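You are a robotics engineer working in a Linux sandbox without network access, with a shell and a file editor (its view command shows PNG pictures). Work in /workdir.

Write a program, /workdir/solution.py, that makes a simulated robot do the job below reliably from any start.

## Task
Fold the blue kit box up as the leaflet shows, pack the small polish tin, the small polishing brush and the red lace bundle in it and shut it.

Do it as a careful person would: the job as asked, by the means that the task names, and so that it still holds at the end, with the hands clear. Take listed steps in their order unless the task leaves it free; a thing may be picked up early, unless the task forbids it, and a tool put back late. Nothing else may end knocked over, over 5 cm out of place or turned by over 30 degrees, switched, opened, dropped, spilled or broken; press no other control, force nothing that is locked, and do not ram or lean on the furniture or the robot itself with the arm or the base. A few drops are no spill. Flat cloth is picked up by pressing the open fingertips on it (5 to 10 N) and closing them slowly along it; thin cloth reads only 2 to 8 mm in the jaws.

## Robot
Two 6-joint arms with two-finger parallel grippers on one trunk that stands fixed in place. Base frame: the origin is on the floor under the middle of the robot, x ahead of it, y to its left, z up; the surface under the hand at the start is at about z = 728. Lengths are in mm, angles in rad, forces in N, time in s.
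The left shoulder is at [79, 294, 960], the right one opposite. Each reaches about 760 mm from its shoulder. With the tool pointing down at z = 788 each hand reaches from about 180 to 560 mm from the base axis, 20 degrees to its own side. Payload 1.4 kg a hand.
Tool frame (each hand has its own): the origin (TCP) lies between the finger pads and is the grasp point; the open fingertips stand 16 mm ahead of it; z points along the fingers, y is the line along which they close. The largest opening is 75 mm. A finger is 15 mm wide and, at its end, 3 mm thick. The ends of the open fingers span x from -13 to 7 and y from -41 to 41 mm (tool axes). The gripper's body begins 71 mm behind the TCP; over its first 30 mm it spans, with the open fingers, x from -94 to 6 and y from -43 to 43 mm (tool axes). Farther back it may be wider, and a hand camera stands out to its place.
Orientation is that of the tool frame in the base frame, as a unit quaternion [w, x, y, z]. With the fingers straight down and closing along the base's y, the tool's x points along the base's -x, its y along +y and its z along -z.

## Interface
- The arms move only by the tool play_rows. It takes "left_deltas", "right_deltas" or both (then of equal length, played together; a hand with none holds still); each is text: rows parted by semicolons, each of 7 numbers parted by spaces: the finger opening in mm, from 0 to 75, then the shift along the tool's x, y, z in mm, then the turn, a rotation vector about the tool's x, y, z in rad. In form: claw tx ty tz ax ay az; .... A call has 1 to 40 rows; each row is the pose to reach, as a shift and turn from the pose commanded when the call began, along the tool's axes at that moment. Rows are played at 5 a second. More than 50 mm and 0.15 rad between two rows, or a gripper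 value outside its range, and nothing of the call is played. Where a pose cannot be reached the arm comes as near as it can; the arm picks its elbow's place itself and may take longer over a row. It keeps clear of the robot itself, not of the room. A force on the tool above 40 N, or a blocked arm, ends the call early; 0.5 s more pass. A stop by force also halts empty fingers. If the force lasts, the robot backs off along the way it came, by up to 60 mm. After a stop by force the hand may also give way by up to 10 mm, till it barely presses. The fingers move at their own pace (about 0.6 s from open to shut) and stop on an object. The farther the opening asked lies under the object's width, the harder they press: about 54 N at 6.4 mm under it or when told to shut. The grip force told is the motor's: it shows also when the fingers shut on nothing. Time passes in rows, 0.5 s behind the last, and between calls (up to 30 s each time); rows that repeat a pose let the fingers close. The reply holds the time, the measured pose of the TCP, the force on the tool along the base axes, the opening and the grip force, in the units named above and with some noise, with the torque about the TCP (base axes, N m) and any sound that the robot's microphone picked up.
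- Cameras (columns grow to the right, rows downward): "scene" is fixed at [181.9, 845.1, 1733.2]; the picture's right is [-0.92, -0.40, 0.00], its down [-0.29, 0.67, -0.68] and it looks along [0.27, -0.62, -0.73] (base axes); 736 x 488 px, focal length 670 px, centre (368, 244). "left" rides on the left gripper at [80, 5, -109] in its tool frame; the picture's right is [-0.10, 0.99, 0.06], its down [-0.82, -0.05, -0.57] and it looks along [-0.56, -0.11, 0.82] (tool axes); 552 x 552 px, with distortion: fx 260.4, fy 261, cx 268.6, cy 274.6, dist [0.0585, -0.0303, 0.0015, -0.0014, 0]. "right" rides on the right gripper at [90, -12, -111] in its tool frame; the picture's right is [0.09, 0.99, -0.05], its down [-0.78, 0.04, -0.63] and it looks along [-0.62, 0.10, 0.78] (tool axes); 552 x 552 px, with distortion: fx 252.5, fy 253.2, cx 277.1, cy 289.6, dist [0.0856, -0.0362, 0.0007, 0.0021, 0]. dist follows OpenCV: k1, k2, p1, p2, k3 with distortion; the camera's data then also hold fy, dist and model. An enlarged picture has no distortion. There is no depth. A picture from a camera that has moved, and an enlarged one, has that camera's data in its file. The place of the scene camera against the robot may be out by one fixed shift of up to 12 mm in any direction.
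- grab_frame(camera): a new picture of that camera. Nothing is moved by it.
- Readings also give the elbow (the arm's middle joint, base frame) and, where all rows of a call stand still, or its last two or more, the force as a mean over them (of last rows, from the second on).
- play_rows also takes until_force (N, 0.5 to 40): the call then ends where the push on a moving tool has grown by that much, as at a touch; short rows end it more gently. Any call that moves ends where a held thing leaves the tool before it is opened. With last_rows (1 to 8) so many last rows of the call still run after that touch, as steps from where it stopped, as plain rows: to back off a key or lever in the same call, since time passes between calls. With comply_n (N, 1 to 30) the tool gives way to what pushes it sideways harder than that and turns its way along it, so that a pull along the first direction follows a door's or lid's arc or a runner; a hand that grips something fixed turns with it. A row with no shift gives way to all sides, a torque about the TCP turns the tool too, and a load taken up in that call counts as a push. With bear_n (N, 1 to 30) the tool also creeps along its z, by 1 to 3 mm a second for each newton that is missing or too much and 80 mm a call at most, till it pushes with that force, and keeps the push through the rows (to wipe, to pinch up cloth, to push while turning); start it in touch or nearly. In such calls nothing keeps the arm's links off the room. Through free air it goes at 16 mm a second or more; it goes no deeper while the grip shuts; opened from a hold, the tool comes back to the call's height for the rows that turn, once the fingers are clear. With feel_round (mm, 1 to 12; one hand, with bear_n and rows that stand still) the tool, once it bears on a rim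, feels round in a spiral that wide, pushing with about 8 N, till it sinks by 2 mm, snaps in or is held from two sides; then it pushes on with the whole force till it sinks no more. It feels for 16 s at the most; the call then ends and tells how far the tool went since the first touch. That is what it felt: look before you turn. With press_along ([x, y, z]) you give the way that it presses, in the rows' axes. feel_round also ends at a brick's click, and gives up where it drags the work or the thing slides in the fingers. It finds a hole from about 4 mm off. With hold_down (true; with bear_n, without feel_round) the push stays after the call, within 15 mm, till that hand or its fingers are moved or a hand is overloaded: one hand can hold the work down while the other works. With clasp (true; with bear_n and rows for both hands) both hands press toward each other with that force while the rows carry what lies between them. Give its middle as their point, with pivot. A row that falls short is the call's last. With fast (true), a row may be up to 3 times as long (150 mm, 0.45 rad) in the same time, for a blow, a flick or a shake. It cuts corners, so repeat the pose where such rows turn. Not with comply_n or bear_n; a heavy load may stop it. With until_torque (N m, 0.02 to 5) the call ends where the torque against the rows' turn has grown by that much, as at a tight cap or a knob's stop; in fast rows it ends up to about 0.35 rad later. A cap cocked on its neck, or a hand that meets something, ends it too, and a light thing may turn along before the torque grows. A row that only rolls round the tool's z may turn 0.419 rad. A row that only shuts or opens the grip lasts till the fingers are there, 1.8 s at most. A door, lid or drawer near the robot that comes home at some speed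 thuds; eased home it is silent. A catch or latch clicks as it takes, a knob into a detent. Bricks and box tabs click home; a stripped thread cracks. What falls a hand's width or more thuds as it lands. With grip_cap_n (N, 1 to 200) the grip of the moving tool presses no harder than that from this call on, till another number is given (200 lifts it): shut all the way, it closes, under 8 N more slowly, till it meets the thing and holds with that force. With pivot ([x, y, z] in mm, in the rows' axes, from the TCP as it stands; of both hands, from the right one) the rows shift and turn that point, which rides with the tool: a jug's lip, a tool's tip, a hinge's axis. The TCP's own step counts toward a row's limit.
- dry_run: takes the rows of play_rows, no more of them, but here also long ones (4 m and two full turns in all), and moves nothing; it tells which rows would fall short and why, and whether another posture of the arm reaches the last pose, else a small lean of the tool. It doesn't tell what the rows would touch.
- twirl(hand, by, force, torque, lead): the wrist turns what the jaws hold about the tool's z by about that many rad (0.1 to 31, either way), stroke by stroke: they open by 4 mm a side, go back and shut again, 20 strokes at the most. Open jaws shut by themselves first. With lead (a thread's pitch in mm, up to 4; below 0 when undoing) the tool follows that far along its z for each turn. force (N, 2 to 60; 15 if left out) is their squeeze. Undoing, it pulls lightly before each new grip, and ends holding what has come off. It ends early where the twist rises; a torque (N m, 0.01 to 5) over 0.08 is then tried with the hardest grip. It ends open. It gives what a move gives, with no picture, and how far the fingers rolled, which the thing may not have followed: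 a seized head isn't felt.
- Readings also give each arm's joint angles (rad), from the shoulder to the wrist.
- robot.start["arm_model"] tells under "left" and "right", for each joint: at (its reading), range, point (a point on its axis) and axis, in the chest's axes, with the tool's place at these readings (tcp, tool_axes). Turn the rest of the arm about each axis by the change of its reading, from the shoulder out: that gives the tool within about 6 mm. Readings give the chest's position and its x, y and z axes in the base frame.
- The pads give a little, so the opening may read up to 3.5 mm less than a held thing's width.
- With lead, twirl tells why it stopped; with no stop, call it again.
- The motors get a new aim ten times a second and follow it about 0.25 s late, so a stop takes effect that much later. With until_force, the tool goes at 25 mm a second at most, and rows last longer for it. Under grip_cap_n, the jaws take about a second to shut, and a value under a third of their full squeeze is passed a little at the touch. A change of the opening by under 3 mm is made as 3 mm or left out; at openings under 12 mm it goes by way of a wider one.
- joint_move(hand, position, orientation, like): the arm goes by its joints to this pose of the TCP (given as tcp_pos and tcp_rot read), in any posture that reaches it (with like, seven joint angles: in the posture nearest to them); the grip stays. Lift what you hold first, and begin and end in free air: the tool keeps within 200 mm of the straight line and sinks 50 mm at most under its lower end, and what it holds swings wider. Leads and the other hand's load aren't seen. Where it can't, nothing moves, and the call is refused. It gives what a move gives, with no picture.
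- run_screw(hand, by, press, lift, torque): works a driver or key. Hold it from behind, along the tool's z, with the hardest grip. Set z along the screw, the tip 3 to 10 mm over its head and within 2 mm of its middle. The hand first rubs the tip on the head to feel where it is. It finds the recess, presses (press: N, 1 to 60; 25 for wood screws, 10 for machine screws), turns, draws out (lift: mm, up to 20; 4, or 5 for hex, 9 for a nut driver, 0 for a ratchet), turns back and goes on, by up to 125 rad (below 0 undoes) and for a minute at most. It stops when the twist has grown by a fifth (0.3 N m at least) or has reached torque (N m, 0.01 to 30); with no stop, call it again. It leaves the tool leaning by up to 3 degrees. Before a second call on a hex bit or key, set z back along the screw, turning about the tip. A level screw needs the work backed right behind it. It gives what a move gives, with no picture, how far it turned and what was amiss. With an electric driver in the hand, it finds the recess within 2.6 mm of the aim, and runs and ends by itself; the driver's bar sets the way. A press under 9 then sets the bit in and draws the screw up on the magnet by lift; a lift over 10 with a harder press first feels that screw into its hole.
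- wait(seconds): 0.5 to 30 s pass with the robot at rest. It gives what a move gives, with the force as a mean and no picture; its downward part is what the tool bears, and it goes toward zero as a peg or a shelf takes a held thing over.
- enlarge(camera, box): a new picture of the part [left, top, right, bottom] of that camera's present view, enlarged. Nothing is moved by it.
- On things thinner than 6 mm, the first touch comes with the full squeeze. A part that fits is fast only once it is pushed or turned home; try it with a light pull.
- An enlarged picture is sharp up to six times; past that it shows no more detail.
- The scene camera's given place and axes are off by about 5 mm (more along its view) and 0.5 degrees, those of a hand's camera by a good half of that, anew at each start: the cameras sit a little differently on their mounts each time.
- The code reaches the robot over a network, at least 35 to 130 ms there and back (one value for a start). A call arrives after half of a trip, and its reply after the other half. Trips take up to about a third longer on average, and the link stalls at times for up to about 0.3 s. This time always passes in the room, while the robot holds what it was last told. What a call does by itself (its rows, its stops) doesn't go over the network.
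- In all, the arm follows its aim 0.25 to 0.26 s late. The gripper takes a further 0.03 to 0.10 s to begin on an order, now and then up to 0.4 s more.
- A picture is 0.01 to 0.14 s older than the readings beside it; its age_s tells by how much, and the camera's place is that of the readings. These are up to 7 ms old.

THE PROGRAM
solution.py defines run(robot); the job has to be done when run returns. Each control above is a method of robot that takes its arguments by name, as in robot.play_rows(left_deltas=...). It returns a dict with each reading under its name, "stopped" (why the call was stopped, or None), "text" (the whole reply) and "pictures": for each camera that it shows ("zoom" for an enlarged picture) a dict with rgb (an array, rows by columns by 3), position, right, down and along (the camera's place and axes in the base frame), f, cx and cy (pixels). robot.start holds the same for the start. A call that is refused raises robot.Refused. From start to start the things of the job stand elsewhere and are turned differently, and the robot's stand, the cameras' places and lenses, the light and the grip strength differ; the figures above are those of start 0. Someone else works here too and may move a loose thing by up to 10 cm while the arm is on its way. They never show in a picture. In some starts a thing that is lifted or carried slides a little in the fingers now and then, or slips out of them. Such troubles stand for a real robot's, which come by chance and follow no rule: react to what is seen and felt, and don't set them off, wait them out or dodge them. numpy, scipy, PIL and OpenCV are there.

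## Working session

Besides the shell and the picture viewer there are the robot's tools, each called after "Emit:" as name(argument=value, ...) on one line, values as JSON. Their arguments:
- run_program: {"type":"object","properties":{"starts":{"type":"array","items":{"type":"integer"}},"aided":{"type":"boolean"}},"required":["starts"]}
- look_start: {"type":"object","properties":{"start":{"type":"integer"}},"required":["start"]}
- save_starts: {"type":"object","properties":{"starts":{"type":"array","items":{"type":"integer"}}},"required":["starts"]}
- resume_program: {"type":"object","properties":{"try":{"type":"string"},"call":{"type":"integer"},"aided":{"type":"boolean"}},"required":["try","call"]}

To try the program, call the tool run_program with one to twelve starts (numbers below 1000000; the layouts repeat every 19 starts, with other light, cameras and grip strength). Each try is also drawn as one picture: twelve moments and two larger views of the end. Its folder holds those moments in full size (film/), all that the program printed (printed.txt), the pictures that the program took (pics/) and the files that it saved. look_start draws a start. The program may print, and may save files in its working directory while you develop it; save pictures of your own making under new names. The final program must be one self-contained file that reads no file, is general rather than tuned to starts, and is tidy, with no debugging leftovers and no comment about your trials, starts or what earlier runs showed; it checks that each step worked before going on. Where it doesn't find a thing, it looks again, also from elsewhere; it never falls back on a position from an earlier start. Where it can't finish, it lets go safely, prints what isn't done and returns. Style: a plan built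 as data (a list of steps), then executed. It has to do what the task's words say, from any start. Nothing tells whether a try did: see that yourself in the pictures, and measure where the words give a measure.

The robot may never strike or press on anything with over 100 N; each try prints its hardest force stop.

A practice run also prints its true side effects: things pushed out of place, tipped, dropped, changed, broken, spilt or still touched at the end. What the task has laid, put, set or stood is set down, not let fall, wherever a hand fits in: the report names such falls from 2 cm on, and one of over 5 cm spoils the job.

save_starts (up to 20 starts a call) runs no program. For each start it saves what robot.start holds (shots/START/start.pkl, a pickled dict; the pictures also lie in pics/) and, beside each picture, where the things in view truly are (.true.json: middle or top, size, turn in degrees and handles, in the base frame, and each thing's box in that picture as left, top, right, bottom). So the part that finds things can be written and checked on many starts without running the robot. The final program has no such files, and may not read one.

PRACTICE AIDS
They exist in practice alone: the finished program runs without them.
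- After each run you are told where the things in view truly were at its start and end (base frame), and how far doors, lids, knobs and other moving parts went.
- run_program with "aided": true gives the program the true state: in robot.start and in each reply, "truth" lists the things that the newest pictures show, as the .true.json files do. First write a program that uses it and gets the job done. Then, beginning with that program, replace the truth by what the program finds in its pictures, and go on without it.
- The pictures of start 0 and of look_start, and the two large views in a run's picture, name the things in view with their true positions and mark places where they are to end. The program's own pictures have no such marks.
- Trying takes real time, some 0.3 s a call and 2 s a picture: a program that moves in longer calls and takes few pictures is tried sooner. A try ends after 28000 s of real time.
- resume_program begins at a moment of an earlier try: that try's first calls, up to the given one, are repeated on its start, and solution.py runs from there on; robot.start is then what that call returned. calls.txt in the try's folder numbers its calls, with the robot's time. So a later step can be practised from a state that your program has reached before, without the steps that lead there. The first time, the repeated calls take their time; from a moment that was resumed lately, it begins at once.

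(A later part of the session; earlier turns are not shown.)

```bash
cd /workdir && cat src/f_carry.py src/g_prepare.py
```

```text
# ---------------------------------------------------------- carrying things

SURVEY = [pose((130, 380, 190), aim(0, 0, -20)), ASIDE, pose((400, 420, 225), aim(0, 0, 90)),
          pose((400, 550, 230), aim(15, -90, 90)), pose((180, 550, 220), aim(15, -90, 90)), pose((180, 440, 200), aim(0, 0, 90))]
SEARCH = [pose((130, 320, 190), aim(0, 0, 60)), pose((260, 400, 190), aim()), pose((480, 330, 200), aim()),
          pose((500, 500, 225), aim(0, 0, 30)), pose((290, 580, 215), aim(15, -90, 20)), pose((130, 520, 200), aim(10, -90, 20))]
GRIP_HEIGHT = 5.0
LOW = 32.0                                  # things are carried this high over the table


@dataclass
class Grip:
    """A way to hold a thing: the hand, its heading against the thing's, and its lean along and across the thing."""
    hand: str
    turn: float
    pitch: float
    roll: float

    def goal(self, place, gap=0, height=0):
        axes = rot(Z, place.heading + self.turn) @ rot(X, self.roll) @ rot(Y, self.pitch) @ DOWN
        return Goal(place.at + (GRIP_HEIGHT + 5 + .15 * abs(self.roll) + height) * Z + 5 * axes[:, 2], axes, gap)


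def choose_grip(job, thing, targets):
    """The easiest grip that takes the thing from where it lies to one of the targets: its cost, it and that target."""
    place, options = job.places[thing], []
    leans = sorted(product((0, 10, -10, 20, -20, 30, -30), (0, 10, -10, 20, -20)), key=lambda lean: abs(lean[0]) + 3 * abs(lean[1]))
    for hand, turn in product(HANDS, range(0, 360, 30 if thing.round else 180)):
        arm = job.arms[hand]
        for pitch, roll in leans:
            grip = Grip(hand, turn, pitch, roll)
            goal = grip.goal(place, 75)
            cost = 20 * arm.strain(goal) + abs(pitch) + 3 * abs(roll) + 3 * abs(arm.solve(goal)[5])
            cost += .1 * abs(place.at[1] - arm.foot[1])
            if not options or cost < min(option[0] for option in options):
                for rank, target in enumerate(targets(hand)):
                    options.append((cost + 20 * arm.strain(replace(grip, roll=0).goal(target, 60)) + .1 * rank, grip, target))
    return min(options, key=lambda option: option[0])


def seek(job, rounds=(SURVEY, SEARCH)):
    """Looks over the table, and from other places in each round, as long as a thing's place is not known."""
    for poses in rounds:
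        if len(job.places) < len(THINGS):
            job.places = find_things(job.look_from(poses, TABLE_FRAME), job.box, job.places)
    missing = [thing.name for thing in THINGS if thing not in job.places]
    if missing:
        raise Failed('not seen: ' + ', '.join(missing))


def lies_as_seen(job, thing, grip):
    """Brings the hand over the thing and finds it anew."""
    arm, last = job.arms[grip.hand], job.places[thing]
    job.rig.travel({grip.hand: arm.eased(grip.goal(last, 75, 65)), OTHER[grip.hand]: placed(TABLE_FRAME, OTHER[grip.hand], ASIDE)},
                   last.at[2] + 100, hold=4)
    views, grid = job.snap([grip.hand]), Grid(last.at, 120, 3)
    del job.places[thing]
    if last.at[2] > job.box.origin[2] + CARD / 2 and np.linalg.norm(last.at - job.box.origin) < 100:
        place = find_in_box(thing, views, job.box, job.outlines())
    else:
        place = find_thing(thing, views, grid, job.box.origin[2], distance_to(grid.paint(job.outlines()), grid) > 5)
    if not place:
        raise Failed(f'the {thing.name} is no longer where it was seen')
    place.heading = last.heading + (0 if thing.round else wrap(2 * (place.heading - last.heading)) / 2)
    job.places[thing] = place
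    return np.linalg.norm(place.at - last.at) < 25 and abs(place.heading - last.heading) < 12


def set_down(job, thing, grip, place, height, spare):
    """Takes the held thing to the place at this height, lowers it and opens the jaws by the spare."""
    arm = job.arms[grip.hand]
    job.rig.travel({grip.hand: grip.goal(place, 0, 12)}, grip.goal(place, 0, height).tip[2])
    job.rig.move({grip.hand: [grip.goal(place)]}, step=5, hold=2)
    if arm.gap > 10:
        job.places[thing] = place
    opening = min(arm.gap + spare, 75)
    job.rig.move({grip.hand: [grip.goal(place, opening)]}, hold=3)
    job.rig.move({grip.hand: [arm.eased(grip.goal(place, opening, 60))]}, step=12)


def move_thing(job, thing, targets, height, spare, gate=None):
    """Carries the thing to the easiest of the targets; it is kept low as far as the gate."""
    seek(job)
    for _ in range(4):
        _, grip, target = choose_grip(job, thing, targets)
        if lies_as_seen(job, thing, grip):
            break
    hand, place, level = grip.hand, job.places[thing], replace(grip, roll=0)
    arm, wide = job.arms[hand], min(thing.size[1] + 28, 75)
    job.rig.move({hand: [arm.eased(grip.goal(place, wide, 30)), grip.goal(place, wide)]}, step=10, hold=2)
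    if arm.pose()[0][2] > arm.goal.tip[2] + 9:
        raise Failed(f'the fingers do not get down beside the {thing.name}')
    job.rig.move({hand: [grip.goal(place)]}, hold=5)
    if not 10 < arm.gap < thing.size[1] + 8:
        raise Failed(f'the {thing.name} is not between the fingers')
    del job.places[thing]
    try:
        if gate:
            job.rig.travel({hand: level.goal(Place(gate(place), target.heading), 0, LOW)}, grip.goal(place, 0, LOW).tip[2], hold=0)
        set_down(job, thing, level, target, height, spare)
    except Failed:
        job.rig.wait(1)
        if arm.gap > 10 and thing not in job.places:
            set_down(job, thing, grip, place, height, spare)
        raise
    if thing not in job.places:
        raise Failed(f'the {thing.name} slipped out')


def is_packed(job, thing):
    """Whether the thing lies on the box's floor, clear of where the wings and the flap go."""
    if thing not in job.places:
        return False
    outline = (job.places[thing].outline(thing) - job.box.origin[:2]) @ job.box.axes[:2, :2]
    return (np.abs(outline - (0, 5)) < (88, 59)).all()


def berths(job, thing, hand):
    """The best free spot for the thing in the box, at the headings that it may have there."""
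    def cost(option):
        x, y, turn = option
        outline = Place(job.box.spread(vec(x, y)), job.box.yaw + turn).outline(thing)
        room = min([sample(others, grid.cells(outline)).min(), 14])
        return min(abs(x + SIDE[hand] * thing.column), abs(abs(x) - thing.column) + 10) + abs(y - 4) + (90 - turn) - 15 * room

    grid = Grid(job.box.origin, 130, 2)
    others = distance_to(grid.paint(job.outlines(thing)), grid)
    x, y, turn = min([*product(range(-60, 61, 5), [4], [90]), *product(range(-35, 36, 5), range(-26, 35, 10), [0])], key=cost)
    turns = sorted(range(-150, 181, 30), key=abs) if thing.round else (0, 180)
    return [Place(job.box.origin + job.box.axes @ (x, y, CARD), job.box.yaw + turn + more) for more in turns]


def pack(job, thing):
    def gate(place):
        return job.box.origin + job.box.axes @ (175 * np.sign((place.at - job.box.origin) @ job.box.axes[:, 0]), -10, 0)

    def check():
        views = job.look({})
        place = find_in_box(thing, views, job.box, job.outlines(thing))
        job.places.pop(thing, None)
        if place:
            job.places[thing] = place

    if thing not in job.places:
        check()
    seek(job)
    if not is_packed(job, thing):
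        outside = np.linalg.norm(job.places[thing].at - job.box.origin) > 190
        move_thing(job, thing, {hand: berths(job, thing, hand) for hand in HANDS}.get, 58, 10, gate if outside else None)
        check()
    if not is_packed(job, thing):
        raise Failed(f'the {thing.name} is not seen lying well inside the box')


# ------------------------------------------------------------ getting ready

GAUGING = [pose((130, 0, 120), aim(0, 0, 20)), pose((130, -40, 60), aim(10, 0, 90)), pose((100, 0, 80), aim(45, 20, 20)),
           pose((130, 150, 70), aim(45, -30, 40)), pose((110, 40, 100), aim(35, -50, 40)), pose((110, 30, 50), aim(20, -40, -10))]


def around(half):
    """Points all along a symmetric outline."""
    corners = np.array(symmetric(half), float)
    return np.concatenate([np.linspace(a, b, 1 + int(np.linalg.norm(b - a) / 20), endpoint=False)
                           for a, b in zip(corners, np.roll(corners, -1, 0))])


BLANK_ZONE = around([(92, -163), (141, -110), (141, 100), (129, 214), (77, 271)])
FINGER_ZONE = around([(92, -163), (165, -115), (165, 115), (129, 214), (77, 271)])
HAND_ZONE = around([(100, -170), (190, -125), (222, -15), (222, 95), (195, 235), (100, 275)])
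RIM_SPOTS = vec((132, 178), (-118, 119), (-95, -134))      # a finger here turns the blank to the left


def survey(job):
    views = job.look_from(SURVEY, TABLE_FRAME)
    fit = find_blank(views, job.doubts, TABLE_FRAME.origin[2])
    job.box, job.doubts = fit.box, {arm: fit.doubt(arm) for arm in job.doubts}
    job.places = find_things(views, job.box, {})
    seek(job, [SEARCH])
    job.table = TableMap(views, job.box, job.places)
    choose_stations(job)
    choose_turning_point(job)


def choose_stations(job):
    """Where the box is to stand for the sides, for the front wall and for the lid."""
    def overhang(*corner):
        return table.short(table.inland, origins[:, None] + TABLE_FRAME.spread(symmetric([corner])), 0)

    table = job.table
    origins = Grid((382, 8), 46, 4).xy.reshape(-1, 2)
    crowding = 20 * table.short(table.room, origins[:, None] + TABLE_FRAME.spread(FINGER_ZONE), 10)
    stretch = np.maximum(origins[:, 0] + .35 * np.abs(origins[:, 1] - 10) - 388, 0)
    sides = origins[np.argmin(np.linalg.norm(origins - (406, 10), axis=1) + crowding + 4 * overhang(40, -105) + 10 * overhang(165, -15))]
    lid = origins[np.argmin(np.linalg.norm(origins - sides, axis=1) + crowding + 10 * stretch + 15 * overhang(95, -62))]
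    spots = {'sides': sides, 'front': (max(sides[0], 406), sides[1]), 'lid': lid}
    job.stations = {name: Box((*spot, job.box.origin[2]), -90) for name, spot in spots.items()}


def way_through(start, turning_point, end):
    """Poses of the blank as it slides to the turning point, turns there and slides on."""
    turn, via = wrap(end.yaw - start.yaw), vec(*turning_point, start.origin[2])
    return ([start.with_middle(middle, start.yaw) for middle in np.linspace(start.middle, via, 4)]
            + [start.with_middle(via, start.yaw + part) for part in np.linspace(0, turn, 2 + int(abs(turn) / 10))]
            + [start.with_middle(middle, end.yaw) for middle in np.linspace(via, end.middle, 4)])


def choose_turning_point(job):
    def cost(point):
        swept = np.concatenate([box.spread(BLANK_ZONE) for box in way_through(start, point, end)[1:]])
        return (30 * table.short(table.room, swept, 15) + 10 * table.short(table.inland, point[None], 90)
                + 5 * max(np.linalg.norm(point - (420, 0)) - 130, 0) + table.short(things, swept, 10)
                + np.hypot(np.linalg.norm(point - start.middle[:2]), np.linalg.norm(point - end.middle[:2])))

    table, start, end = job.table, job.box, job.stations['sides']
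    things = table.away_from(job.outlines())
    job.turning_point = min(Grid((start.middle + end.middle) / 2, 120, 12).xy.reshape(-1, 2), key=cost)


def parking_places(job, thing, needed):
    """For each hand, the best free places near the thing."""
    table, place = job.table, job.places[thing]
    others = table.away_from(job.outlines(thing))
    spots, found = Grid((440, 0), vec(190, 560), 8).xy.reshape(-1, 2), {hand: [] for hand in HANDS}
    for heading in place.heading + np.arange(0, 180, 30):
        outlines = spots[:, None] + Place(np.zeros(3), heading).outline(thing)
        cost = (np.linalg.norm(spots - place.at[:2], axis=1) + .2 * abs(wrap(2 * (heading - place.heading)))
                + 30 * table.short(needed, outlines, 12) + 30 * table.short(table.inland, outlines, 30)
                + 30 * table.short(np.minimum(table.room, others), outlines, 22) + 5 * table.short(table.headroom, outlines, 60))
        for hand, arm in job.arms.items():
            total = cost + 10 * np.maximum(np.abs(np.linalg.norm(spots - arm.foot[:2], axis=1) - 370) - 130, 0)
            found[hand].append((total.min(), spots[total.argmin()], heading))
    return {hand: [Place(vec(*spot, place.at[2]), heading + turn) for cost, spot, heading in sorted(options, key=lambda o: o[0])
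                   for turn in (0, 180) if cost < min(o[0] for o in options) + 120] for hand, options in found.items()}


def make_room(job, thing):
    """Sets the thing aside if it lies where the blank or the hands will pass."""
    seek(job)
    way = way_through(job.box, job.turning_point, job.stations['sides'])
    needed = job.table.away_from([box.spread(BLANK_ZONE) for box in way] + [box.spread(HAND_ZONE) for box in job.stations.values()])
    if job.table.short(needed, job.places[thing].outline(thing), 3):
        move_thing(job, thing, parking_places(job, thing, needed).get, LOW, 16)


def touching(job, hand, point, axes):
    axes = placed(TABLE_FRAME, hand, pose(Z, axes)).axes
    return job.arms[hand].eased(Goal(vec(*point[:2], job.box.origin[2]), axes, 0))


def stroke(job, hand, goals, press):
    """Draws the fingertips through the goals while they press down."""
    path = [goals[0], replace(goals[0], force=-press * Z)]
    for last, goal in zip(goals, goals[1:]):
        force = press * (.5 * unit(goal.tip - last.tip) - Z)
        path += [replace(last.towards(goal, .3), force=force), replace(goal, force=force)]
    job.rig.move({hand: path}, step=12, hold=3)
    arm = job.arms[hand]
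    for _ in range(3):
        lag = (goals[-1].tip - arm.pose()[0]) * (1, 1, 0)
        if np.linalg.norm(lag) > 4:
            job.rig.move({hand: [replace(arm.goal, tip=arm.goal.tip + limit(lag, 15))]}, step=6, hold=2)
    job.rig.move({hand: [replace(goals[-1], force=-.6 * press * Z), goals[-1], goals[-1].shifted(20 * Z)]})


def drag_blank(job, shift):
    """One hand presses on the floor and draws the blank along."""
    start = job.box.origin[:2]
    hand = LEFT if start[1] + shift[1] / 2 > 0 else RIGHT
    goals = [touching(job, hand, point, aim(10, 0, 30)) for point in (start, start + 1.08 * shift)]
    job.rig.travel({hand: goals[0].shifted(15 * Z), OTHER[hand]: placed(TABLE_FRAME, OTHER[hand], ASIDE)}, job.box.origin[2] + 70)
    stroke(job, hand, goals, 10)


def turn_blank(job, by):
    """One hand pins the blank's middle while the other pushes its rim round, as far as is easy."""
    box, options = job.box, []
    for hand, spot, share in product(HANDS, RIM_SPOTS, (1, .7, .4)):
        arm, pin = job.arms[hand], touching(job, OTHER[hand], box.middle, aim(35, 0, 30))
        points = np.array([box.with_middle(box.middle, box.yaw + turn).spread(spot * (np.sign(by), 1))
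                           for turn in np.linspace(-4 * np.sign(by), share * by, 2 + int(abs(share * by) / 10))])
        goals = [touching(job, hand, point, aim(0, 0, 90)) for point in points]
        room = min(clearance(arm.balls(goal), job.arms[OTHER[hand]].balls(pin)) for goal in goals)
        aside = (SIDE[hand] * (points[:, 1] - box.middle[1])).min()
        options.append((job.table.short(job.table.inland, points, 20) + max(map(arm.strain, goals)) + max(18 - room, 0)
                        - 10 * share - .08 * aside, hand, goals, pin))
    _, hand, goals, pin = min(options, key=lambda option: option[0])
    job.rig.travel({hand: goals[0].shifted(15 * Z), OTHER[hand]: pin.shifted(15 * Z)}, box.origin[2] + 70)
    job.hold_down(OTHER[hand], 8)
    job.rig.move({hand: [replace(goals[0].shifted(-8 * Z), force=-2 * Z)]}, step=6, hold=3)
    level = job.arms[hand].pose()[0][2] - goals[0].tip[2]
    stroke(job, hand, [goal.shifted(level * Z) for goal in goals], 2.5)
    job.ease_off(OTHER[hand])


def find_blank_again(job):
    ahead = np.clip(job.box.middle[0] - 40, 330, 420)
    views = job.look_from([pose((140, ahead, 170), aim(0, 0, 15))], TABLE_FRAME)
    job.box = refit_box(match_silhouette(job.box, views, 170, range(-69, 70, 3))[0], views)


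def bring_blank(job):
    """Draws the blank to where it has room to turn, turns it and draws it on to its station."""
    station = job.stations['sides']
    for _ in range(16):
        find_blank_again(job)
        turn = wrap(station.yaw - job.box.yaw)
        shift = (station.middle[:2] if abs(turn) < 15 else job.turning_point) - job.box.middle[:2]
        if abs(turn) > 3 and np.linalg.norm(shift) < 30:
            turn_blank(job, np.clip(turn, -62, 62))
        elif np.linalg.norm(shift) > 7:
            drag_blank(job, limit(shift, 140))
        else:
            return
    raise Failed('the flat box does not follow the hands')


def gauge(job):
    """Learns from pictures of the blank, and by touching it, where the fingertips truly are."""
    fit = fit_blank(job.box, job.look_from(GAUGING, job.box, 50), job.doubts, 3)
    job.travel(both(pose((120, 0, 15), aim())), 50)
    job.move(both([pose((120, 0, 0), aim()), pose((120, 0, 0), aim(), 0, -3 * Z)]), step=5, hold=3)
    for arm in job.arms.values():
        fit.touch(arm, CARD - .3)
    job.doubts = {arm: fit.doubt(arm) for arm in job.doubts}
    job.move(both([pose((120, 0, CARD), aim()), pose((120, 0, 25), aim())]))
```

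```bash
cd /workdir && cat src/h_fold.py src/i_shut.py src/z_plan.py
```

```text
# ------------------------------------------------------------------ folding

def pry_side(job, hand):
    """Presses the backs of the fingers on the side's cut edge and raises it, so that it stays ajar."""
    def on_edge(angle, inward, upward, out=45):
        return pose(SIDE_HINGE.at(angle, out - .35 * inward, -1.5), aim(-angle / 2), 0,
                    SIDE_HINGE.axes(angle) @ (-inward, upward, 0), FINGER_BACK)

    for _ in range(4):
        job.move({hand: [on_edge(0, 0, 0, 53).shifted(12 * Z), on_edge(0, 0, 0, 52), on_edge(0, 0, -3, 50)]}, step=5)
        job.move({hand: [on_edge(0, 4, -3), on_edge(0, 11.5, -4)]}, step=4, hold=2)
        job.move({hand: [on_edge(angle, 11.5, min(.26 * angle, 5.5)) for angle in (0, 14, 28, 42)]}, step=30, turn=.14, hold=0)
        if np.linalg.norm(job.arms[hand].lag()) < 15:
            job.rig.wait(1.5)
            job.move({hand: [on_edge(30, 7, 2.5), on_edge(18, 2, 0), on_edge(18, 0, 0, 55)]}, step=5)
            return
        job.move({hand: [on_edge(42, 0, 0), on_edge(42, 0, 0, 75)]})


def fold_side(job, hand):
    """Pries the side ajar, wedges a finger under it and folds it well past upright, since it springs back."""
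    def wedge(point, force=(0, 0, 0), lean=45):
        return pose(point, aim(lean), 30, force, (0, -15, 0))

    def folding(angle, out, ahead=0, force=0):
        return pose(SIDE_HINGE.at(angle, out, ahead), aim(np.clip(170 - angle, 15, 45)), 0,
                    SIDE_HINGE.axes(angle)[:, 1] * force, FINGER_BACK)

    helper = OTHER[hand]
    job.travel({helper: pose((46, 0, 20), aim(33, 0, 90), 20), hand: pose((150, 0, 25), aim())})
    job.hold_down(helper, 30)
    if job.box.angles[hand + ' side'] < 10:
        pry_side(job, hand)
    job.move({hand: [wedge((150, 0, 40), lean=20), wedge((150, 0, 8))]}, turn=.12)
    job.move({hand: [wedge((148, 0, 2), (0, 0, -.5)), wedge((130, 0, 2), (-1, 0, -.5))]}, step=5)
    push = Push(job, hand)
    for angle in 12, 30, 50, 70, 90:
        axes = SIDE_HINGE.axes(angle)
        push.to(wedge(SIDE_HINGE.at(angle, 33, -1.5), 5 * axes[:, 1]), (-2, -1, -1), (2, 14, 1), axes)
    job.move({hand: [wedge((112, 0, 32), (-1, 0, 0)), wedge((128, 0, 22)), wedge((150, 0, 25)),
                     pose((145, 0, 18), aim(45)), pose((130, 0, 18), aim(45))]}, step=8)
    push = Push(job, hand)
    for angle in 45, 70, 90, 110, 128, 138, 149, 149, 149, 149, 149:
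        push.to(folding(angle, 36, -1.5, angle / 35 if angle < 130 else 9), (-2, -1, -1), (2, 12, 1), SIDE_HINGE.axes(angle))
    job.rig.wait(5)
    job.move({hand: [folding(angle, 38) for angle in range(136, 60, -12)]}, step=5)
    job.ease_off(helper)


def fold_ear(job, hand, end):
    """Sweeps an ear in over the floor, pushing low down so that the side stays upright."""
    way = 1 if end == 'back' else -1
    hinge, helper = Hinge((96.5, 63.2 * way, 0), Z * way, Y * way), OTHER[hand]

    def on_ear(angle, out, height, force=1, facing=None):
        facing = angle if facing is None else facing
        axes = aim(np.interp(facing, (50, 110), (30, 15)), 0, np.clip(90 + way * (facing - 90), 10, 100 if way > 0 else 130))
        return pose(hinge.at(angle, out) + height * Z, axes, 0, force * hinge.axes(angle)[:, 1])

    job.travel({helper: pose((45, 0, 20), aim(26)), hand: pose((125, 106 * way, 12), on_ear(0, 0, 0).axes)}, 70)
    job.hold_down(helper, 20)
    for part in ([(-15, 45, 12), (10, 45, 12), (35, 45, 12)], [(55, 43, 14)], [(75, 40, 18)], [(95, 37, 22)],
                 [(115, 37, 22), (136, 38, 20)]):
        job.move({hand: [on_ear(*spot) for spot in part]}, step=6)
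    job.rig.wait(3)
    job.move({hand: [on_ear(angle, 42, 20, 0, 136) for angle in (115, 90, 70, 50)]}, step=8)
    job.ease_off(helper)


def grip_sides(job, grip):
    """Takes a side wall in each hand."""
    job.travel(both(replace(grip.shifted(42 * Z), gap=36)))
    job.move(both([replace(grip, gap=36)]), step=10)
    job.move(both([grip]), hold=4)
    job.expect_card(HANDS)


def release_sides(job, grip):
    job.move(both([replace(grip, gap=30)]), hold=3)
    job.move(both([replace(grip.shifted(42 * Z), gap=30)]))


def carry_tray(job, station):
    """Lifts the tray a little by its sides and sets it on its station."""
    station, grip = job.stations[station], pose((98, 0, 22), aim(12, -90))
    if job.box.is_near(station, 10, 4):
        return
    grip_sides(job, grip)
    job.move(both([grip.shifted(3 * Z)]))
    job.box = Box((*station.origin[:2], job.box.origin[2]), station.yaw, job.box.angles)
    job.move(both([grip.shifted(3 * Z), grip]), step=8, turn=.04, hold=3)
    release_sides(job, grip)
    job.look({})


def rock(job, hinge, grips):
    """Rocks the tray over a crease, so that the table bends the panel beyond it; takes the first grip that is easy."""
    def strain(grip):
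        return sum(arm.strain(placed(job.box, hand, goal)) for hand, arm in job.arms.items()
                   for goal in (grip, grip.shifted(42 * Z), hinge.swing(grip, -46)))

    grip = min(grips, key=strain)
    grip_sides(job, grip)
    job.move(both([replace(hinge.swing(grip, -angle), force=-min(angle / 8, 3) * Z) for angle in np.linspace(0, 46, 6)]))
    job.rig.wait(3)
    job.move(both([hinge.swing(grip, -angle) for angle in np.linspace(46, 0, 7)]))
    release_sides(job, grip)


def start_front_wall(job):
    rock(job, FRONT_HINGE, [pose((98, -20, 20), aim(lean, 90)) for lean in (15, 18, 12, 21, 9)])


def start_back_wall(job):
    rock(job, BACK_HINGE, [pose((98, -12, 20), aim(lean, -90)) for lean in range(37, 18, -3)])


ROLLING = aim(20, 0, 90)
ROLL_AT = 28.0                              # where along the front wall it is rolled


def roll_front_wall(job, hand, curled):
    """Raises the front wall and rolls its inner wall over the ears, down to the floor."""
    def on_inner_wall(wall, curl, out):
        top = FRONT_HINGE.at(wall, 45, 0, -ROLL_AT) + 7 * FRONT_HINGE.axes(wall + min(90, .6 * curl))[:, 0]
        return top + FRONT_HINGE.axes(wall + curl) @ (out, -2.5, 0)

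    def raising(wall):
        way, gap = FRONT_HINGE.axes(wall)[:, 1], 30 * (wall > 60)
        if curled > 55:
            return pose(FRONT_HINGE.at(wall, 34, -1.5, -ROLL_AT), rot(X, 22) @ ROLLING, 60, 4 * way, (0, 30, 0))
        return pose(on_inner_wall(wall, curled, 41) - (0, 2, 13), ROLLING, gap, 3 * way, (0, -gap / 2, 0))

    helper, holding, rest = OTHER[hand], pose((43, 5, CARD), aim(27, 0, 15), 0, -30 * Z), job.box.angles['front wall']
    job.travel({helper: holding.shifted(17 * Z), hand: raising(rest).shifted(vec(0, -10, -2))}, 70)
    job.hold_down(helper, 30)
    for angles in (22, 35, 50), (65, 80), (95,):
        push = Push(job, hand)
        for angle in np.maximum(angles, rest):
            push.to(raising(angle), (-2, -1, -1), (2, 7, 1), FRONT_HINGE.axes(angle))
    for curl in range(30, 166, 15):
        if curl > curled:
            point, way = on_inner_wall(90, curl, 31), FRONT_HINGE.axes(90 + curl)[:, 1]
            gap = min(56, point[1] + 84)
            job.move({hand: [pose(point, ROLLING, gap, 7 * way, (0, -gap / 2, 0))],
                      helper: [replace(holding, force=holding.force - 4 * max(way[1], 0) * Y)]}, step=6)
            if np.linalg.norm(job.arms[hand].lag()) > 22:
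                raise Failed('the inner wall does not roll over')
    job.move({hand: [pose((ROLL_AT, -63, 16), ROLLING, 5)]}, hold=5)
    job.follow(hand)
    job.move({hand: [pose((ROLL_AT, -63, 16), ROLLING, 5)]})
    job.ease_off(helper)


def lock_front_wall(job, hand):
    """Squeezes the rolled wall with one hand and presses on it with the other, till both tabs have clicked."""
    def astride(gap, height=16):
        return pose((ROLL_AT, -63, height), ROLLING, gap)

    helper, on_top = OTHER[hand], pose((60, -61, 48), aim(32))
    curled = job.box.angles['wall top'] + job.box.angles['inner wall']
    if curled < 150 or job.box.angles['front wall'] < 75:
        job.rig.clicks = 0
        roll_front_wall(job, hand, min(curled, 115))
    else:
        job.travel({hand: astride(56), helper: on_top.shifted(17 * Z)}, 70)
    for press in 30, 32, 34:
        job.move({hand: [astride(8)]}, hold=5)
        if job.arms[hand].gap < 7.8:
            raise Failed('the rolled wall is not between the fingers')
        job.follow(hand)
        job.move({hand: [astride(8)]})
        job.travel({helper: on_top}, 65)
        job.move({helper: [replace(on_top, force=-press * Z)]}, hold=5)
        if job.rig.clicks >= 2 or press == 34:
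            break
        job.ease_off(helper)
    job.move({hand: [astride(40)]}, hold=3)
    job.ease_off(helper)
    job.move({hand: [astride(40, 70)]})
    if job.rig.clicks < 2:
        raise Failed('the tabs have not clicked home')


def start_wings(job):
    """Takes a lid wing in each hand and turns them up, one after the other."""
    def on_wing(angle, gap=0, off=(0, 0, 0)):
        return BACK_HINGE.swing(pose(WING_HINGE.at(angle, 20) + off - 2 * Y, aim(90 - angle) @ rot(Y, -12), gap), slope)

    slope = job.box.angles['back wall']
    job.travel(both(on_wing(35, 50, (25, 0, -8))))
    job.move(both([on_wing(35, 50, (-8, 0, -12))]), step=10)
    job.move(both([on_wing(35, 30, (-3, 0, -9)), on_wing(35, 15, (0, 0, -4)), on_wing(35)]), hold=4)
    job.expect_card(HANDS)
    for right, left in ((60, 80, 105), (35, 35, 35)), ((85, 65, 55, 55), (55, 75, 90, 105)):
        job.move({RIGHT: [*map(on_wing, right)], LEFT: [*map(on_wing, left)]}, hold=6)
    job.move({RIGHT: [on_wing(57)], LEFT: [on_wing(80), on_wing(57)]})
    job.move(both([on_wing(57, 14)]), hold=3)
    job.move(both([on_wing(57, 14, (22, 0, 34))]))


def fold_wing(job, hand):
    """Presses the lid on the table and folds a wing almost flat on it; it springs back to upright."""
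    def facing(angle):
        return rot(X, 22) @ aim(np.clip(170 - angle, 20, 52))

    helper, holding, slope = OTHER[hand], aim(42, -30, 90), job.box.angles['back wall']
    way_down = [pose(BACK_HINGE.at(angle, 70, off, 25), holding) for angle, off in ((slope, 15), (slope / 2, 1.5), (0, 1.5))]
    job.travel({helper: way_down[0], hand: pose((144, 180, 50), facing(0))})
    job.move({helper: way_down[1:]}, step=6)
    job.hold_down(helper, 16)
    job.move({hand: [pose((135, 180, 15), facing(0)), pose((118, 180, 15), facing(0))]}, step=8, hold=2)
    push, reached = Push(job, hand), 50
    for _ in range(16):
        angle = min(reached + 20, 153)
        axes, force = WING_HINGE.axes(angle), (angle - 45) / 16
        push.to(pose(WING_HINGE.at(angle, 27.5, .37 * force - 1.5), facing(angle), 0, force * axes[:, 1], FINGER_BACK),
                (-1, 0, 0), (1, force + 8, 0), axes, hold=2)
        x, _, z = job.where(hand, FINGER_BACK) - WING_HINGE.at(angle, 0, .37 * force - 1.5)
        reached = np.degrees(np.arctan2(z, x)) % 360
        if reached > 148:
            break
    job.rig.wait(3)
    job.move({hand: [pose(WING_HINGE.at(angle, 30), facing(angle)) for angle in range(150, 50, -15)]}, step=5)
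    job.move({hand: [pose((144, 180, 40), facing(0))]})
    job.move({helper: way_down[::-1]}, step=6)


def on_lid(back, lid, goal):
    """A goal told from the lid's crease as if the lid stood upright, at these angles of back wall and lid."""
    turn = rot(X, back + lid - 90)
    return Goal(BACK_HINGE.at(back, 45) + turn @ goal.tip, turn @ goal.axes, goal.gap, turn @ goal.force)


def raise_back_and_fold_flap(job, hand):
    """Forks the flap, swings back wall and lid upright, then grips the flap and turns it in."""
    def forking(angle):
        return rot(Z, np.interp(angle, (20, 80), (-25, 0))) @ aim(55, 0, np.interp(angle, (20, 90), (10, 90)))

    def under_flap(angle, along, force=0):
        return pose(BACK_HINGE.at(angle, 186, -1.5, along), forking(angle), 50, force * BACK_HINGE.axes(angle)[:, 1], (0, -25, 0))

    def on_flap(back, lid, flap, gap=0):
        return on_lid(back, lid, pose((30, 0, 123) + 14 * rot(X, flap) @ Z, rot(X, flap) @ forking(90), gap))

    helper, low = OTHER[hand], job.box.angles['back wall'] - 6.5
    job.travel({helper: pose((45, -22, 20), aim(28, -40, 70)), hand: under_flap(low, 140)}, 100)
    job.hold_down(helper, 24)
    job.move({hand: [under_flap(low, 64)]}, step=10)
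    job.move({hand: [under_flap(angle, np.interp(angle, (35, 80), (60, 30)), 1.5) for angle in np.linspace(low + 11, 96, 6)]})
    job.move({hand: [on_lid(90, 8, pose((30, -12, 137), forking(90), 26)), on_flap(90, 8, 0)]}, hold=6)
    job.expect_card([hand])
    job.move({hand: [on_flap(75, 0, 40), on_flap(60, 0, 80), on_flap(42, 0, 116)]}, hold=2)
    job.rig.wait(2.5)
    job.move({hand: [on_flap(47, 0, 66)]})
    job.move({hand: [on_flap(47, 0, 66, 16)]}, hold=3)
    job.move({hand: [on_flap(47, 0, 66, 16).drawn_back(100)]})
    job.ease_off(helper)


# ----------------------------------------------------------------- shutting

FAR_TIP, NEAR_TIP = (4, -20, 0), (4, 20, 0)
WALL_GRIP = pose((79, -63.2, 41.5), aim(57, 0, 90), 2)


def lower_lid(job, hand):
    """One hand holds the front wall while the other swings the lid over, till the wings are in."""
    def behind_lid(back, lid, off=0, force=(0, 0, 0), aside=0):
        total = back + lid
        toward = np.interp(total, (50, 90), (-20, 0))
        spot = on_lid(back, lid, pose((np.interp(total, (50, 85), (55, 0)) + aside, 2 + off, 98), UPRIGHT)).tip
        return pose(spot, aim(55, toward, toward + np.interp(total, (90, 136, 158), (0, 40, 64))), 40, force, FAR_TIP)

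    helper, rest = OTHER[hand], (job.box.angles['back wall'], job.box.angles['lid'])
    job.travel({helper: replace(WALL_GRIP.shifted(22 * Z), gap=28), hand: behind_lid(*rest, 28, aside=75)}, 100)
    job.move({helper: [replace(WALL_GRIP, gap=28)]}, step=10, hold=3)
    job.move({helper: [WALL_GRIP]}, hold=4)
    job.expect_card([helper], 3 * CARD)
    job.move({hand: [behind_lid(*rest, 28)], helper: [replace(WALL_GRIP, force=-8 * Z)]}, step=10)
    push = BracedPush(job, hand)
    job.move({hand: [behind_lid(55, 8, 14, (0, -.7, .3)), behind_lid(70, 10, 5, (0, -1.2, 0))]}, step=10, hold=2)
    job.move({hand: [behind_lid(85, 13, 0, (0, -1.7, 0))]}, step=10, hold=2)
    for lid, y, z in (26, -1.7, -.7), (39, -1.4, -1.5), (50, -1, -2), (60, -.7, -2.2), (68, -.5, -2.2):
        for _ in range(2):
            push.to(behind_lid(88, lid, 0, (0, y, z)), (-1, -3, -4), (1, 0, 1))


def shut_lid(job, hand):
    """One finger bears on the lid while the other pushes the flap in; the other hand backs the box up."""
    def rolled(by):
        return rot(X, np.interp(by, (0, 30), (0, 18))) @ aim(55, 0, np.interp(by, (-22, 0, 30), (64, 90, 105)))

    def backing(point, force=(0, 0, 0)):
        return pose(point, aim(20), 70, force, (4, -35, 0))

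    helper = OTHER[hand]
    lower_lid(job, hand)
    crease = Hinge((0, 72, 48), -X, -Y)
    out = np.linalg.norm((job.where(hand, FAR_TIP) - crease.point)[1:])
    push = BracedPush(job, hand)
    for by in -8, 4, 4:
        push.to(pose(crease.at(20.6, out), rolled(by), 40, -2.2 * Z, FAR_TIP), (-.5, -.3, -5), (.5, .5, 0))
    opened = replace(WALL_GRIP, gap=20)
    job.move({helper: [WALL_GRIP, opened]}, hold=2)
    job.move({helper: [opened.shifted(vec(25, 0, 20)), pose((140, -50, 75), opened.axes, 20), pose((135, 85, 70), aim(30, 0, 30), 50),
                       backing((35, 84, 50)), backing((35, 80, 8))]}, turn=.12)
    job.move({helper: [backing((35, 75, 2)), backing((35, 75, 0), -8 * Z)]}, step=5)
    push = BracedPush(job, hand)
    for y, z, by, force in (-53, 79, 10, 2), (-47, 76, 16, 4), (-44, 73, 22, 5.5), (-44, 67, 25, 5.5), (-45, 61, 28, 5.5), (-46, 56, 28, 5.5):
        for _ in range(2):
            push.to(pose((0, y, z), rolled(by), 40, (0, force, -2.5), NEAR_TIP), (-1, 0, -6), (1, 12, 0))
    spot = job.where(hand, FAR_TIP)
    job.move({hand: [pose(spot, rolled(by), 40, -2 * Z, FAR_TIP) for by in (20, 0, -15)],
              helper: [backing((35, 75, 0), -8 * Z)]}, step=6, hold=2)
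    push = BracedPush(job, hand)
    for z in 60, 60, 53, 53, 49, 49:
        push.to(pose((0, spot[1] - 3, z), rolled(-15), 40, -2 * Z, FAR_TIP), (-.5, -.3, -8), (.5, .5, 0))
    job.rig.wait(4)
    job.ease_off(hand)
    job.move({helper: [backing((35, 75, 0)), backing((35, 88, 10)), backing((60, 90, 90))]})


# ----------------------------------------------------------------- the plan

@dataclass
class Step:
    name: str
    action: callable
    arguments: tuple = ()
    creases: dict = field(default_factory=dict)     # the least, the likely and the greatest angle after the step
    tries: int = 3
    by_sight: bool = True                           # whether the angles alone tell that it has worked


FOLDING_ORDER = RIGHT, LEFT
PLAN = [
    Step('look over the table', survey),
    *[Step(f'set the {thing.name} out of the way', make_room, (thing,), tries=5) for thing in THINGS],
    Step('bring the flat box in front of the robot', bring_blank),
    Step('gauge the hands against the box', gauge),
    *[Step(f'fold the {hand} side up', fold_side, (hand,),
           {hand + ' side': (70, 82, 105), hand + ' front ear': (-60, -13, 60), hand + ' back ear': (-60, -13, 60)}, tries=5)
      for hand in FOLDING_ORDER],
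    *[Step(f'fold the {hand} back ear in', fold_ear, (hand, 'back'), {hand + ' back ear': (72, 87, 115)}) for hand in FOLDING_ORDER],
    Step('loosen the back wall', start_back_wall, (), {'back wall': (12, 18, 50)}),
    Step('move the tray to where the front wall can be worked', carry_tray, ('front',)),
    *[Step(f'fold the {hand} front ear in', fold_ear, (hand, 'front'), {hand + ' front ear': (72, 87, 115)}) for hand in FOLDING_ORDER],
    Step('loosen the front wall', start_front_wall, (), {'front wall': (13, 21, 60)}),
    Step('roll the front wall over and lock it', lock_front_wall, (RIGHT,),
         {'front wall': (82, 89.5, 98), 'wall top': (60, 84, 110), 'inner wall': (75, 95, 120)}, by_sight=False),
    Step('move the tray to where the lid can be worked', carry_tray, ('lid',)),
    Step('loosen the lid wings', start_wings, (), {hand + ' wing': (35, 54, 125) for hand in HANDS}),
    *[Step(f'fold the {hand} lid wing in', fold_wing, (hand,), {hand + ' wing': (87, 96, 135)}) for hand in FOLDING_ORDER],
    Step('raise the back wall and fold the flap in', raise_back_and_fold_flap, (RIGHT,),
         {'back wall': (25, 41, 70), 'lid': (-15, 2, 30), 'flap': (48, 63, 100)}),
    *[Step(f'pack the {thing.name}', pack, (thing,), tries=6) for thing in (TIN, BRUSH, LACES)],
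    Step('shut the lid', shut_lid, (RIGHT,), {'back wall': (80, 88, 96), 'lid': (85, 92, 102), 'flap': (70, 88, 110)}),
]


def check_creases(job, step):
    job.look({crease: likely for crease, (_, likely, _) in step.creases.items()})
    for crease, (least, _, greatest) in step.creases.items():
        if not least <= job.box.angles[crease] <= greatest:
            raise Failed(f'the {crease} stands at {job.box.angles[crease]:.0f} degrees')


def succeeds(job, step, action, *arguments):
    try:
        action(job, *arguments)
        return True
    except (Failed, job.rig.robot.Refused) as trouble:
        print(f'{step.name}: {trouble}')
        job.let_go()
        return False


def attempt(job, step):
    """Folding steps are judged by the angles that they leave; the other steps check themselves."""
    for _ in range(step.tries):
        done = succeeds(job, step, step.action, *step.arguments)
        if step.creases:
            done = succeeds(job, step, check_creases, step) and (done or step.by_sight)
        if done:
            return True
    return False


def execute(job, steps):
    for index, step in enumerate(steps):
        if not attempt(job, step):
            print('Not done:', '; '.join(left.name for left in steps[index:]))
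            return
    print('The box is folded, packed and shut.')


def run(robot):
    execute(Job(robot), PLAN)
```

```bash
cd /workdir && cat dev/mk.py dev/hook.py dev/ed.py dev/lg.sh dev/f.sh; cat dev/fake.py
```

```text
"""mk.py [extra dev files] [@run:step] [:stop] [final] -> solution.py from src/*.py (+ hook.py unless 'final')"""
import sys,base64,glob,re
src=''.join(open(f).read() for f in sorted(glob.glob('/workdir/src/[a-z]_*.py'))); st='\nSTATE=None\n'; stop=99
for a in sys.argv[1:]:
    if a[0]=='@':
        r,k=a[1:].split(':'); r,_,n=r.partition('.'); d=glob.glob(f'/workdir/runs/{int(r):03d}_*'+(f'start{n}' if n else ''))[0]; f=glob.glob(f'{d}/ck{k}_*.pkl')[0]; n=int(re.findall(r'_(\d+)\.pkl',f)[0])
        st=f'\nSTATE={base64.b64encode(open(f,"rb").read())!r}\nSTATE_AT=({n},{k})\n'; print('resume',d.split('/')[-1],'call',n)
    elif a[0]==':': stop=int(a[1:])
    elif a=='cheat': pass
    elif a!='final': src+=open(f'/workdir/dev/{a}.py').read()
if 'final' not in sys.argv: src+=open('/workdir/dev/hook.py').read()+st+f'STOP={stop}\nCHEAT={"cheat" in sys.argv}\n'
open('/workdir/solution.py','w').write(src); compile(src,'s','exec')

# ---- dev hook
import pickle,base64,io,types,sys,time
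np.set_printoptions(precision=1,suppress=True,linewidth=200)
SHORT=lambda n:''.join(w[0] for w in n.split())
TNAME=lambda c:'blue kit box '+c.replace('wing','lid wing').replace('flap','lid flap')
NAMES={'polish tin':'small polish tin','polishing brush':'small polishing brush','lace bundle':'red lace bundle'}
class D: pass
def L(*a): print(*a,file=D.log,flush=True)
def print(*a,_p=print,**k):
    _p(*a,**k)
    if 'file' not in k: L(*a)
class Count:
    def __init__(s,r): s.r=r; s.n=0; s.start=r.start; s.Refused=r.Refused; s.truth={}; s.note(r.start); s.clock=0
    def note(s,r):
        s.seen={t['name']:t for t in r.get('truth') or []}; s.truth.update(s.seen); s.clock=r.get('clock',s.__dict__.get('clock'))
        for l in r.get('text','').split('\n'):
            if 'heard' in l or 'stopped' in l or 'out of reach' in l: L('  >>',l[:260])
        return r
    def __getattr__(s,k):
        def f(**kw): s.n+=1; return s.note(getattr(s.r,k)(**kw))
        return f
class P(pickle.Pickler):
    def persistent_id(s,o):
        if isinstance(o,Count): return 'robot'
        if isinstance(o,(type,types.FunctionType)) and globals().get(o.__name__) is o: return o.__name__
        if isinstance(o,Thing): return [k for k in ('TIN','BRUSH','LACES') if globals()[k] is o][0]
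class U(pickle.Unpickler):
    def persistent_load(s,k): return D.robot if k=='robot' else globals()[k]
def dumps(o):
    import zlib
    f=io.BytesIO(); P(f,4).dump(o); return zlib.compress(f.getvalue())
def true_box(job):
    T=D.robot.truth; b=T.get('blue kit box')
    if not b: return None
    yaw=b['yaw']; ax=D.robot.seen.get('blue kit box front wall',{}).get('axis')
    if ax: yaw+=wrap(np.degrees(np.arctan2(ax[1],ax[0]))+180-yaw)
    return Box((*b['centre'][:2],b['foot_top_z'][0]),yaw,{c:T.get(TNAME(c),{}).get('now',0) for c in CREASES})
def compare(job,tag=''):
    t=true_box(job); b=job.box
    if b is None: return
    if t is None: return L('  fit',tag,b.origin,'%.1f'%b.yaw,' '.join('%s=%.0f'%(SHORT(c),b.angles[c]) for c in CREASES if abs(b.angles[c])>2))
    L('  fit',tag,t.origin,'%.1f'%t.yaw,'err',b.origin-t.origin,'%.1f'%wrap(b.yaw-t.yaw),' '.join('%s=%.0f'%(SHORT(c),t.angles[c])+('(%+.0f)'%(b.angles[c]-t.angles[c]) if abs(b.angles[c]-t.angles[c])>2.5 else '') for c in CREASES if abs(t.angles[c])>2 or abs(b.angles[c])>2.5))
def wrapm(cls,name):
    def deco(f):
        old=getattr(cls,name); setattr(cls,name,lambda s,*a,**k:f(old,s,*a,**k))
    return deco
@wrapm(Rig,'move')
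def _(old,rig,paths,*a,**k):
    job=D.job; fr=sys._getframe(2); who=[]
    while fr and fr.f_code.co_name not in('succeeds','attempt','run'):
        if fr.f_code.co_name not in('move','go','to','<lambda>','_'): who.append(fr.f_code.co_name[:9])
        fr=fr.f_back
    fine=subdivide({h:a.goal for h,a in rig.arms.items()},paths,20,.1); B={h:[rig.arms[h].balls(g) for g in fine[h]] for h in fine}; n=len(next(iter(B.values()))); warn=''
    bc=min(body_clearance(b) for h in B for b in B[h]); ac=min(clearance(*[B[h][i] if h in B else rig.arms[h].balls(rig.arms[h].goal) for h in HANDS]) for i in range(n))
    if bc<3: warn+=' !!body%.0f'%bc
    if ac<0: warn+=' !!arms%.0f'%ac
    for h in fine:
        q=np.array([rig.arms[h].solve(g) for g in fine[h]]); ex=np.maximum(q-JOINT_HIGH,JOINT_LOW-q).max(0)
        if ex.max()>0: warn+=' !!%sJ%d+%.2f'%(h[0],ex.argmax()+1,ex.max())
    try: old(rig,paths,*a,**k)
    finally:
        s=''
        if job.box is not None:
            for h in paths:
                a=rig.arms[h]; r=lambda v:','.join('%.0f'%x for x in v)
                s+=' %s(%s lag %s%s g%.1f)'%(h[0],r(job.where(h)),r(job.local(h,a.goal.tip-a.pose()[0])),' F '+r(job.local(h,a.goal.force)) if a.goal.force.any() else '',a.gap)
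        t=true_box(job)
        if t:
            s+=''.join(' %s=%.0f'%(SHORT(c),t.angles[c]) for c in CREASES if abs(t.angles[c]-D.last.angles[c])>1.5)
            for c in CREASES:
                if abs(t.angles[c]-D.last.angles[c])>1.5: D.last.angles[c]=t.angles[c]
            if np.linalg.norm((t.origin-D.last.origin)[:2])>1.5 or abs(t.yaw-D.last.yaw)>1: s+=' box%.0f,%.0f,%.1f'%(*t.origin[:2],t.yaw); D.last.origin,D.last.yaw=t.origin,t.yaw
        L('   ',D.robot.n,who[0] if who else '',s.replace('-0,','0,').replace('-0 ','0 ')+warn)
@wrapm(View,'__init__')
def _(old,v,pic,arm,other):
    old(v,pic,arm,other); v.n=D.robot.n
    D.shots[D.robot.n]=(arm.name,{k:x for k,x in pic.items() if k!='rgb'},{a.name:(a.joints,a.sense,a.gap,a.error) for a in (arm,other)},dict(D.robot.truth),dict(D.robot.seen),D.k,D.job.box and (D.job.box.origin.copy(),D.job.box.yaw,dict(D.job.box.angles)))
    pickle.dump(D.shots,open('shots.pkl','wb'))
@wrapm(Job,'look')
def _(old,job,expected):
    D.looks[D.robot.n]=expected; pickle.dump(D.looks,open('looks.pkl','wb'))
    r=old(job,expected); compare(job,D.robot.n); t=true_box(job)
    if CHEAT and t: job.box=Box((*t.origin[:2]+job.__dict__.setdefault('off',job.box.origin[:2]-t.origin[:2]),job.box.origin[2]),t.yaw+job.__dict__.setdefault('offy',job.box.yaw-t.yaw),t.angles)
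    return r
_attempt=attempt
def attempt(job,step):
    D.job=job; D.k=k=PLAN.index(step); L('##',k,step.name,'t=%.0f'%D.robot.clock,'cpu %.0f'%time.process_time())
    if k>=STOP: raise StopIteration
    r=_attempt(job,step); compare(job,'end')
    if k==0: L('  stations',[s.origin[:2] for s in job.stations.values()],job.turning_point)
    open(f'ck{k+1}_{D.robot.n}.pkl','wb').write(dumps(job)); return r
def run(robot):
    import zlib
    D.log=open('log.txt','w'); D.robot=robot=Count(robot); D.last=Box((0,0,0),0); D.shots={}; D.looks={}; k=0
    if STATE: job=U(io.BytesIO(zlib.decompress(base64.b64decode(STATE)))).load(); robot.n,k=STATE_AT
    else: job=Job(robot)
    try: execute(job,PLAN[k:])
    except StopIteration: pass
    L('## end t=%.0f'%robot.clock,'calls',robot.n)
_find_thing=find_thing
def find_thing(thing,views,grid,z,*a):
    p=_find_thing(thing,views,grid,z,*a); t=D.robot.truth.get(NAMES[thing.name])
    L('  find',thing.name,len(views),p and (p.at[:2],int(p.heading)),t and (t['centre'],t['yaw']),p and t and (p.at-t['centre'])[:2]); return p
import re,os
os.chdir('/workdir')
def sub(f,a,b,n=1):
    s=open(f).read(); assert a in s,(f,a); open(f,'w').write(s.replace(a,b) if n==0 else s.replace(a,b,n))
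def between(f,a,b,new):
    s=open(f).read(); i=s.index(a); j=s.index(b,i) if b else len(s); open(f,'w').write(s[:i]+new+s[j:])
A,B,C,D,E,F,G,H,I,P=['src/'+f for f in sorted(os.listdir('src')) if f.endswith('.py')]
#!/bin/bash
# lg.sh run [from [to]] : summary or detailed log of steps
r=${1%%.*}; n=; [[ $1 == *.* ]] && n=start${1##*.}
f=$(ls -d /workdir/runs/$(printf %03d $r)_*$n | head -1)/log.txt
if [ -z "$2" ]; then echo "== $f"; awk '/^##/{s=$2; next} /fit [0-9]/{ if ($0 ~ /\([+-][0-9][0-9]|\([+-][6-9]/) print s, $0; next} /fit end/{e=$0; next} /^    [0-9]/{ if ($0 ~ /!!/) {match($0,/!!.*/); print s, $1, $2, substr($0,RSTART)}; next} {print s, $0} END{print e}' $f | cut -c1-200
else awk -v a=$2 -v b=${3:-$2} '/^##/{s=$2+0} s>=a&&s<=b&&!/fit end/' $f | cut -c1-190; fi
#!/bin/bash
# compact detailed log: f.sh run from [to]
/workdir/dev/lg.sh "$@" | sed 's/ g0.0)/)/g; s/^ *//' | cut -c1-${W:-130}
"""ideal robot: lists per action the least clearance (arms, body) and joint margins. usage: fake.py x y [actions]"""
exec(open('/workdir/dev/lib.py').read()); exec(open('/workdir/src/z_plan.py').read())
class FR:
    start=S0; Refused=KeyError
REC=[]
def fmove(rig,paths,step=20,turn=.08,hold=1):
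    fine=subdivide({h:a.goal for h,a in rig.arms.items()},paths,20,.1); fr=sys._getframe(1)
    while fr.f_code.co_name in('move','go','to','travel','hold_down','ease_off'): fr=fr.f_back
    B={h:[rig.arms[h].balls(g) for g in fine[h]] for h in fine}; n=len(next(iter(B.values())))
    bc=min(body_clearance(b) for h in B for b in B[h]); ac=min(clearance(*[B[h][i] if h in B else rig.arms[h].balls(rig.arms[h].goal) for h in HANDS]) for i in range(n))
    ex=np.max([np.maximum((q:=np.array([rig.arms[h].solve(g) for g in fine[h]]))-JOINT_HIGH,JOINT_LOW-q).max(0) for h in fine],0)
    REC.append((fr.f_code.co_name,fr.f_lineno,ac,bc,ex))
    for h in fine:
        a=rig.arms[h]; a.goal=fine[h][-1]; a.joints=a.solve(a.goal); a.gap=a.goal.gap
Rig.clicks=property(lambda s:2,lambda s,v:None); Rig.move=fmove; Rig.wait=lambda s,t:None; Job.expect_card=lambda *a:None; Job.snap=lambda *a:[]
Job.look=lambda s,e:(s.look_from(LOOKOUTS,s.box),s.box.angles.update(e))
def dry(x,y,steps,quiet=False):
    job=Job(FR); job.box=Box((x,y,728),-90); job.stations=dict(sides=job.box,front=Box((max(x,402),y,728),-90),lid=Box((max(396,min(x,400)),y,728),-90))
    for a in job.arms.values(): a.error=a.error*0
    job.look({})
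    for k,s in enumerate(PLAN):
        if not(s.creases or s.action is carry_tray): continue
        REC.clear()
        if not steps or k in steps or s.action is carry_tray: s.action(job,*s.arguments)
        job.look({c:v[1] for c,v in s.creases.items()})
        if (not steps or k in steps) and not quiet:
            print(k,s.name,'|',' '.join('%s:%d'%(f[:6],l)+(' a%.0f'%a if a<22 else '')+(' b%.0f'%b if b<15 else '')+(' J%d%+.2f'%(e.argmax()+1,e.max()) if e.max()>-.04 else '')+';' for f,l,a,b,e in REC if a<22 or b<15 or e.max()>-.04)[:420])
if __name__=='__main__': dry(float(sys.argv[1]),float(sys.argv[2]),[*map(int,sys.argv[3:])])
```

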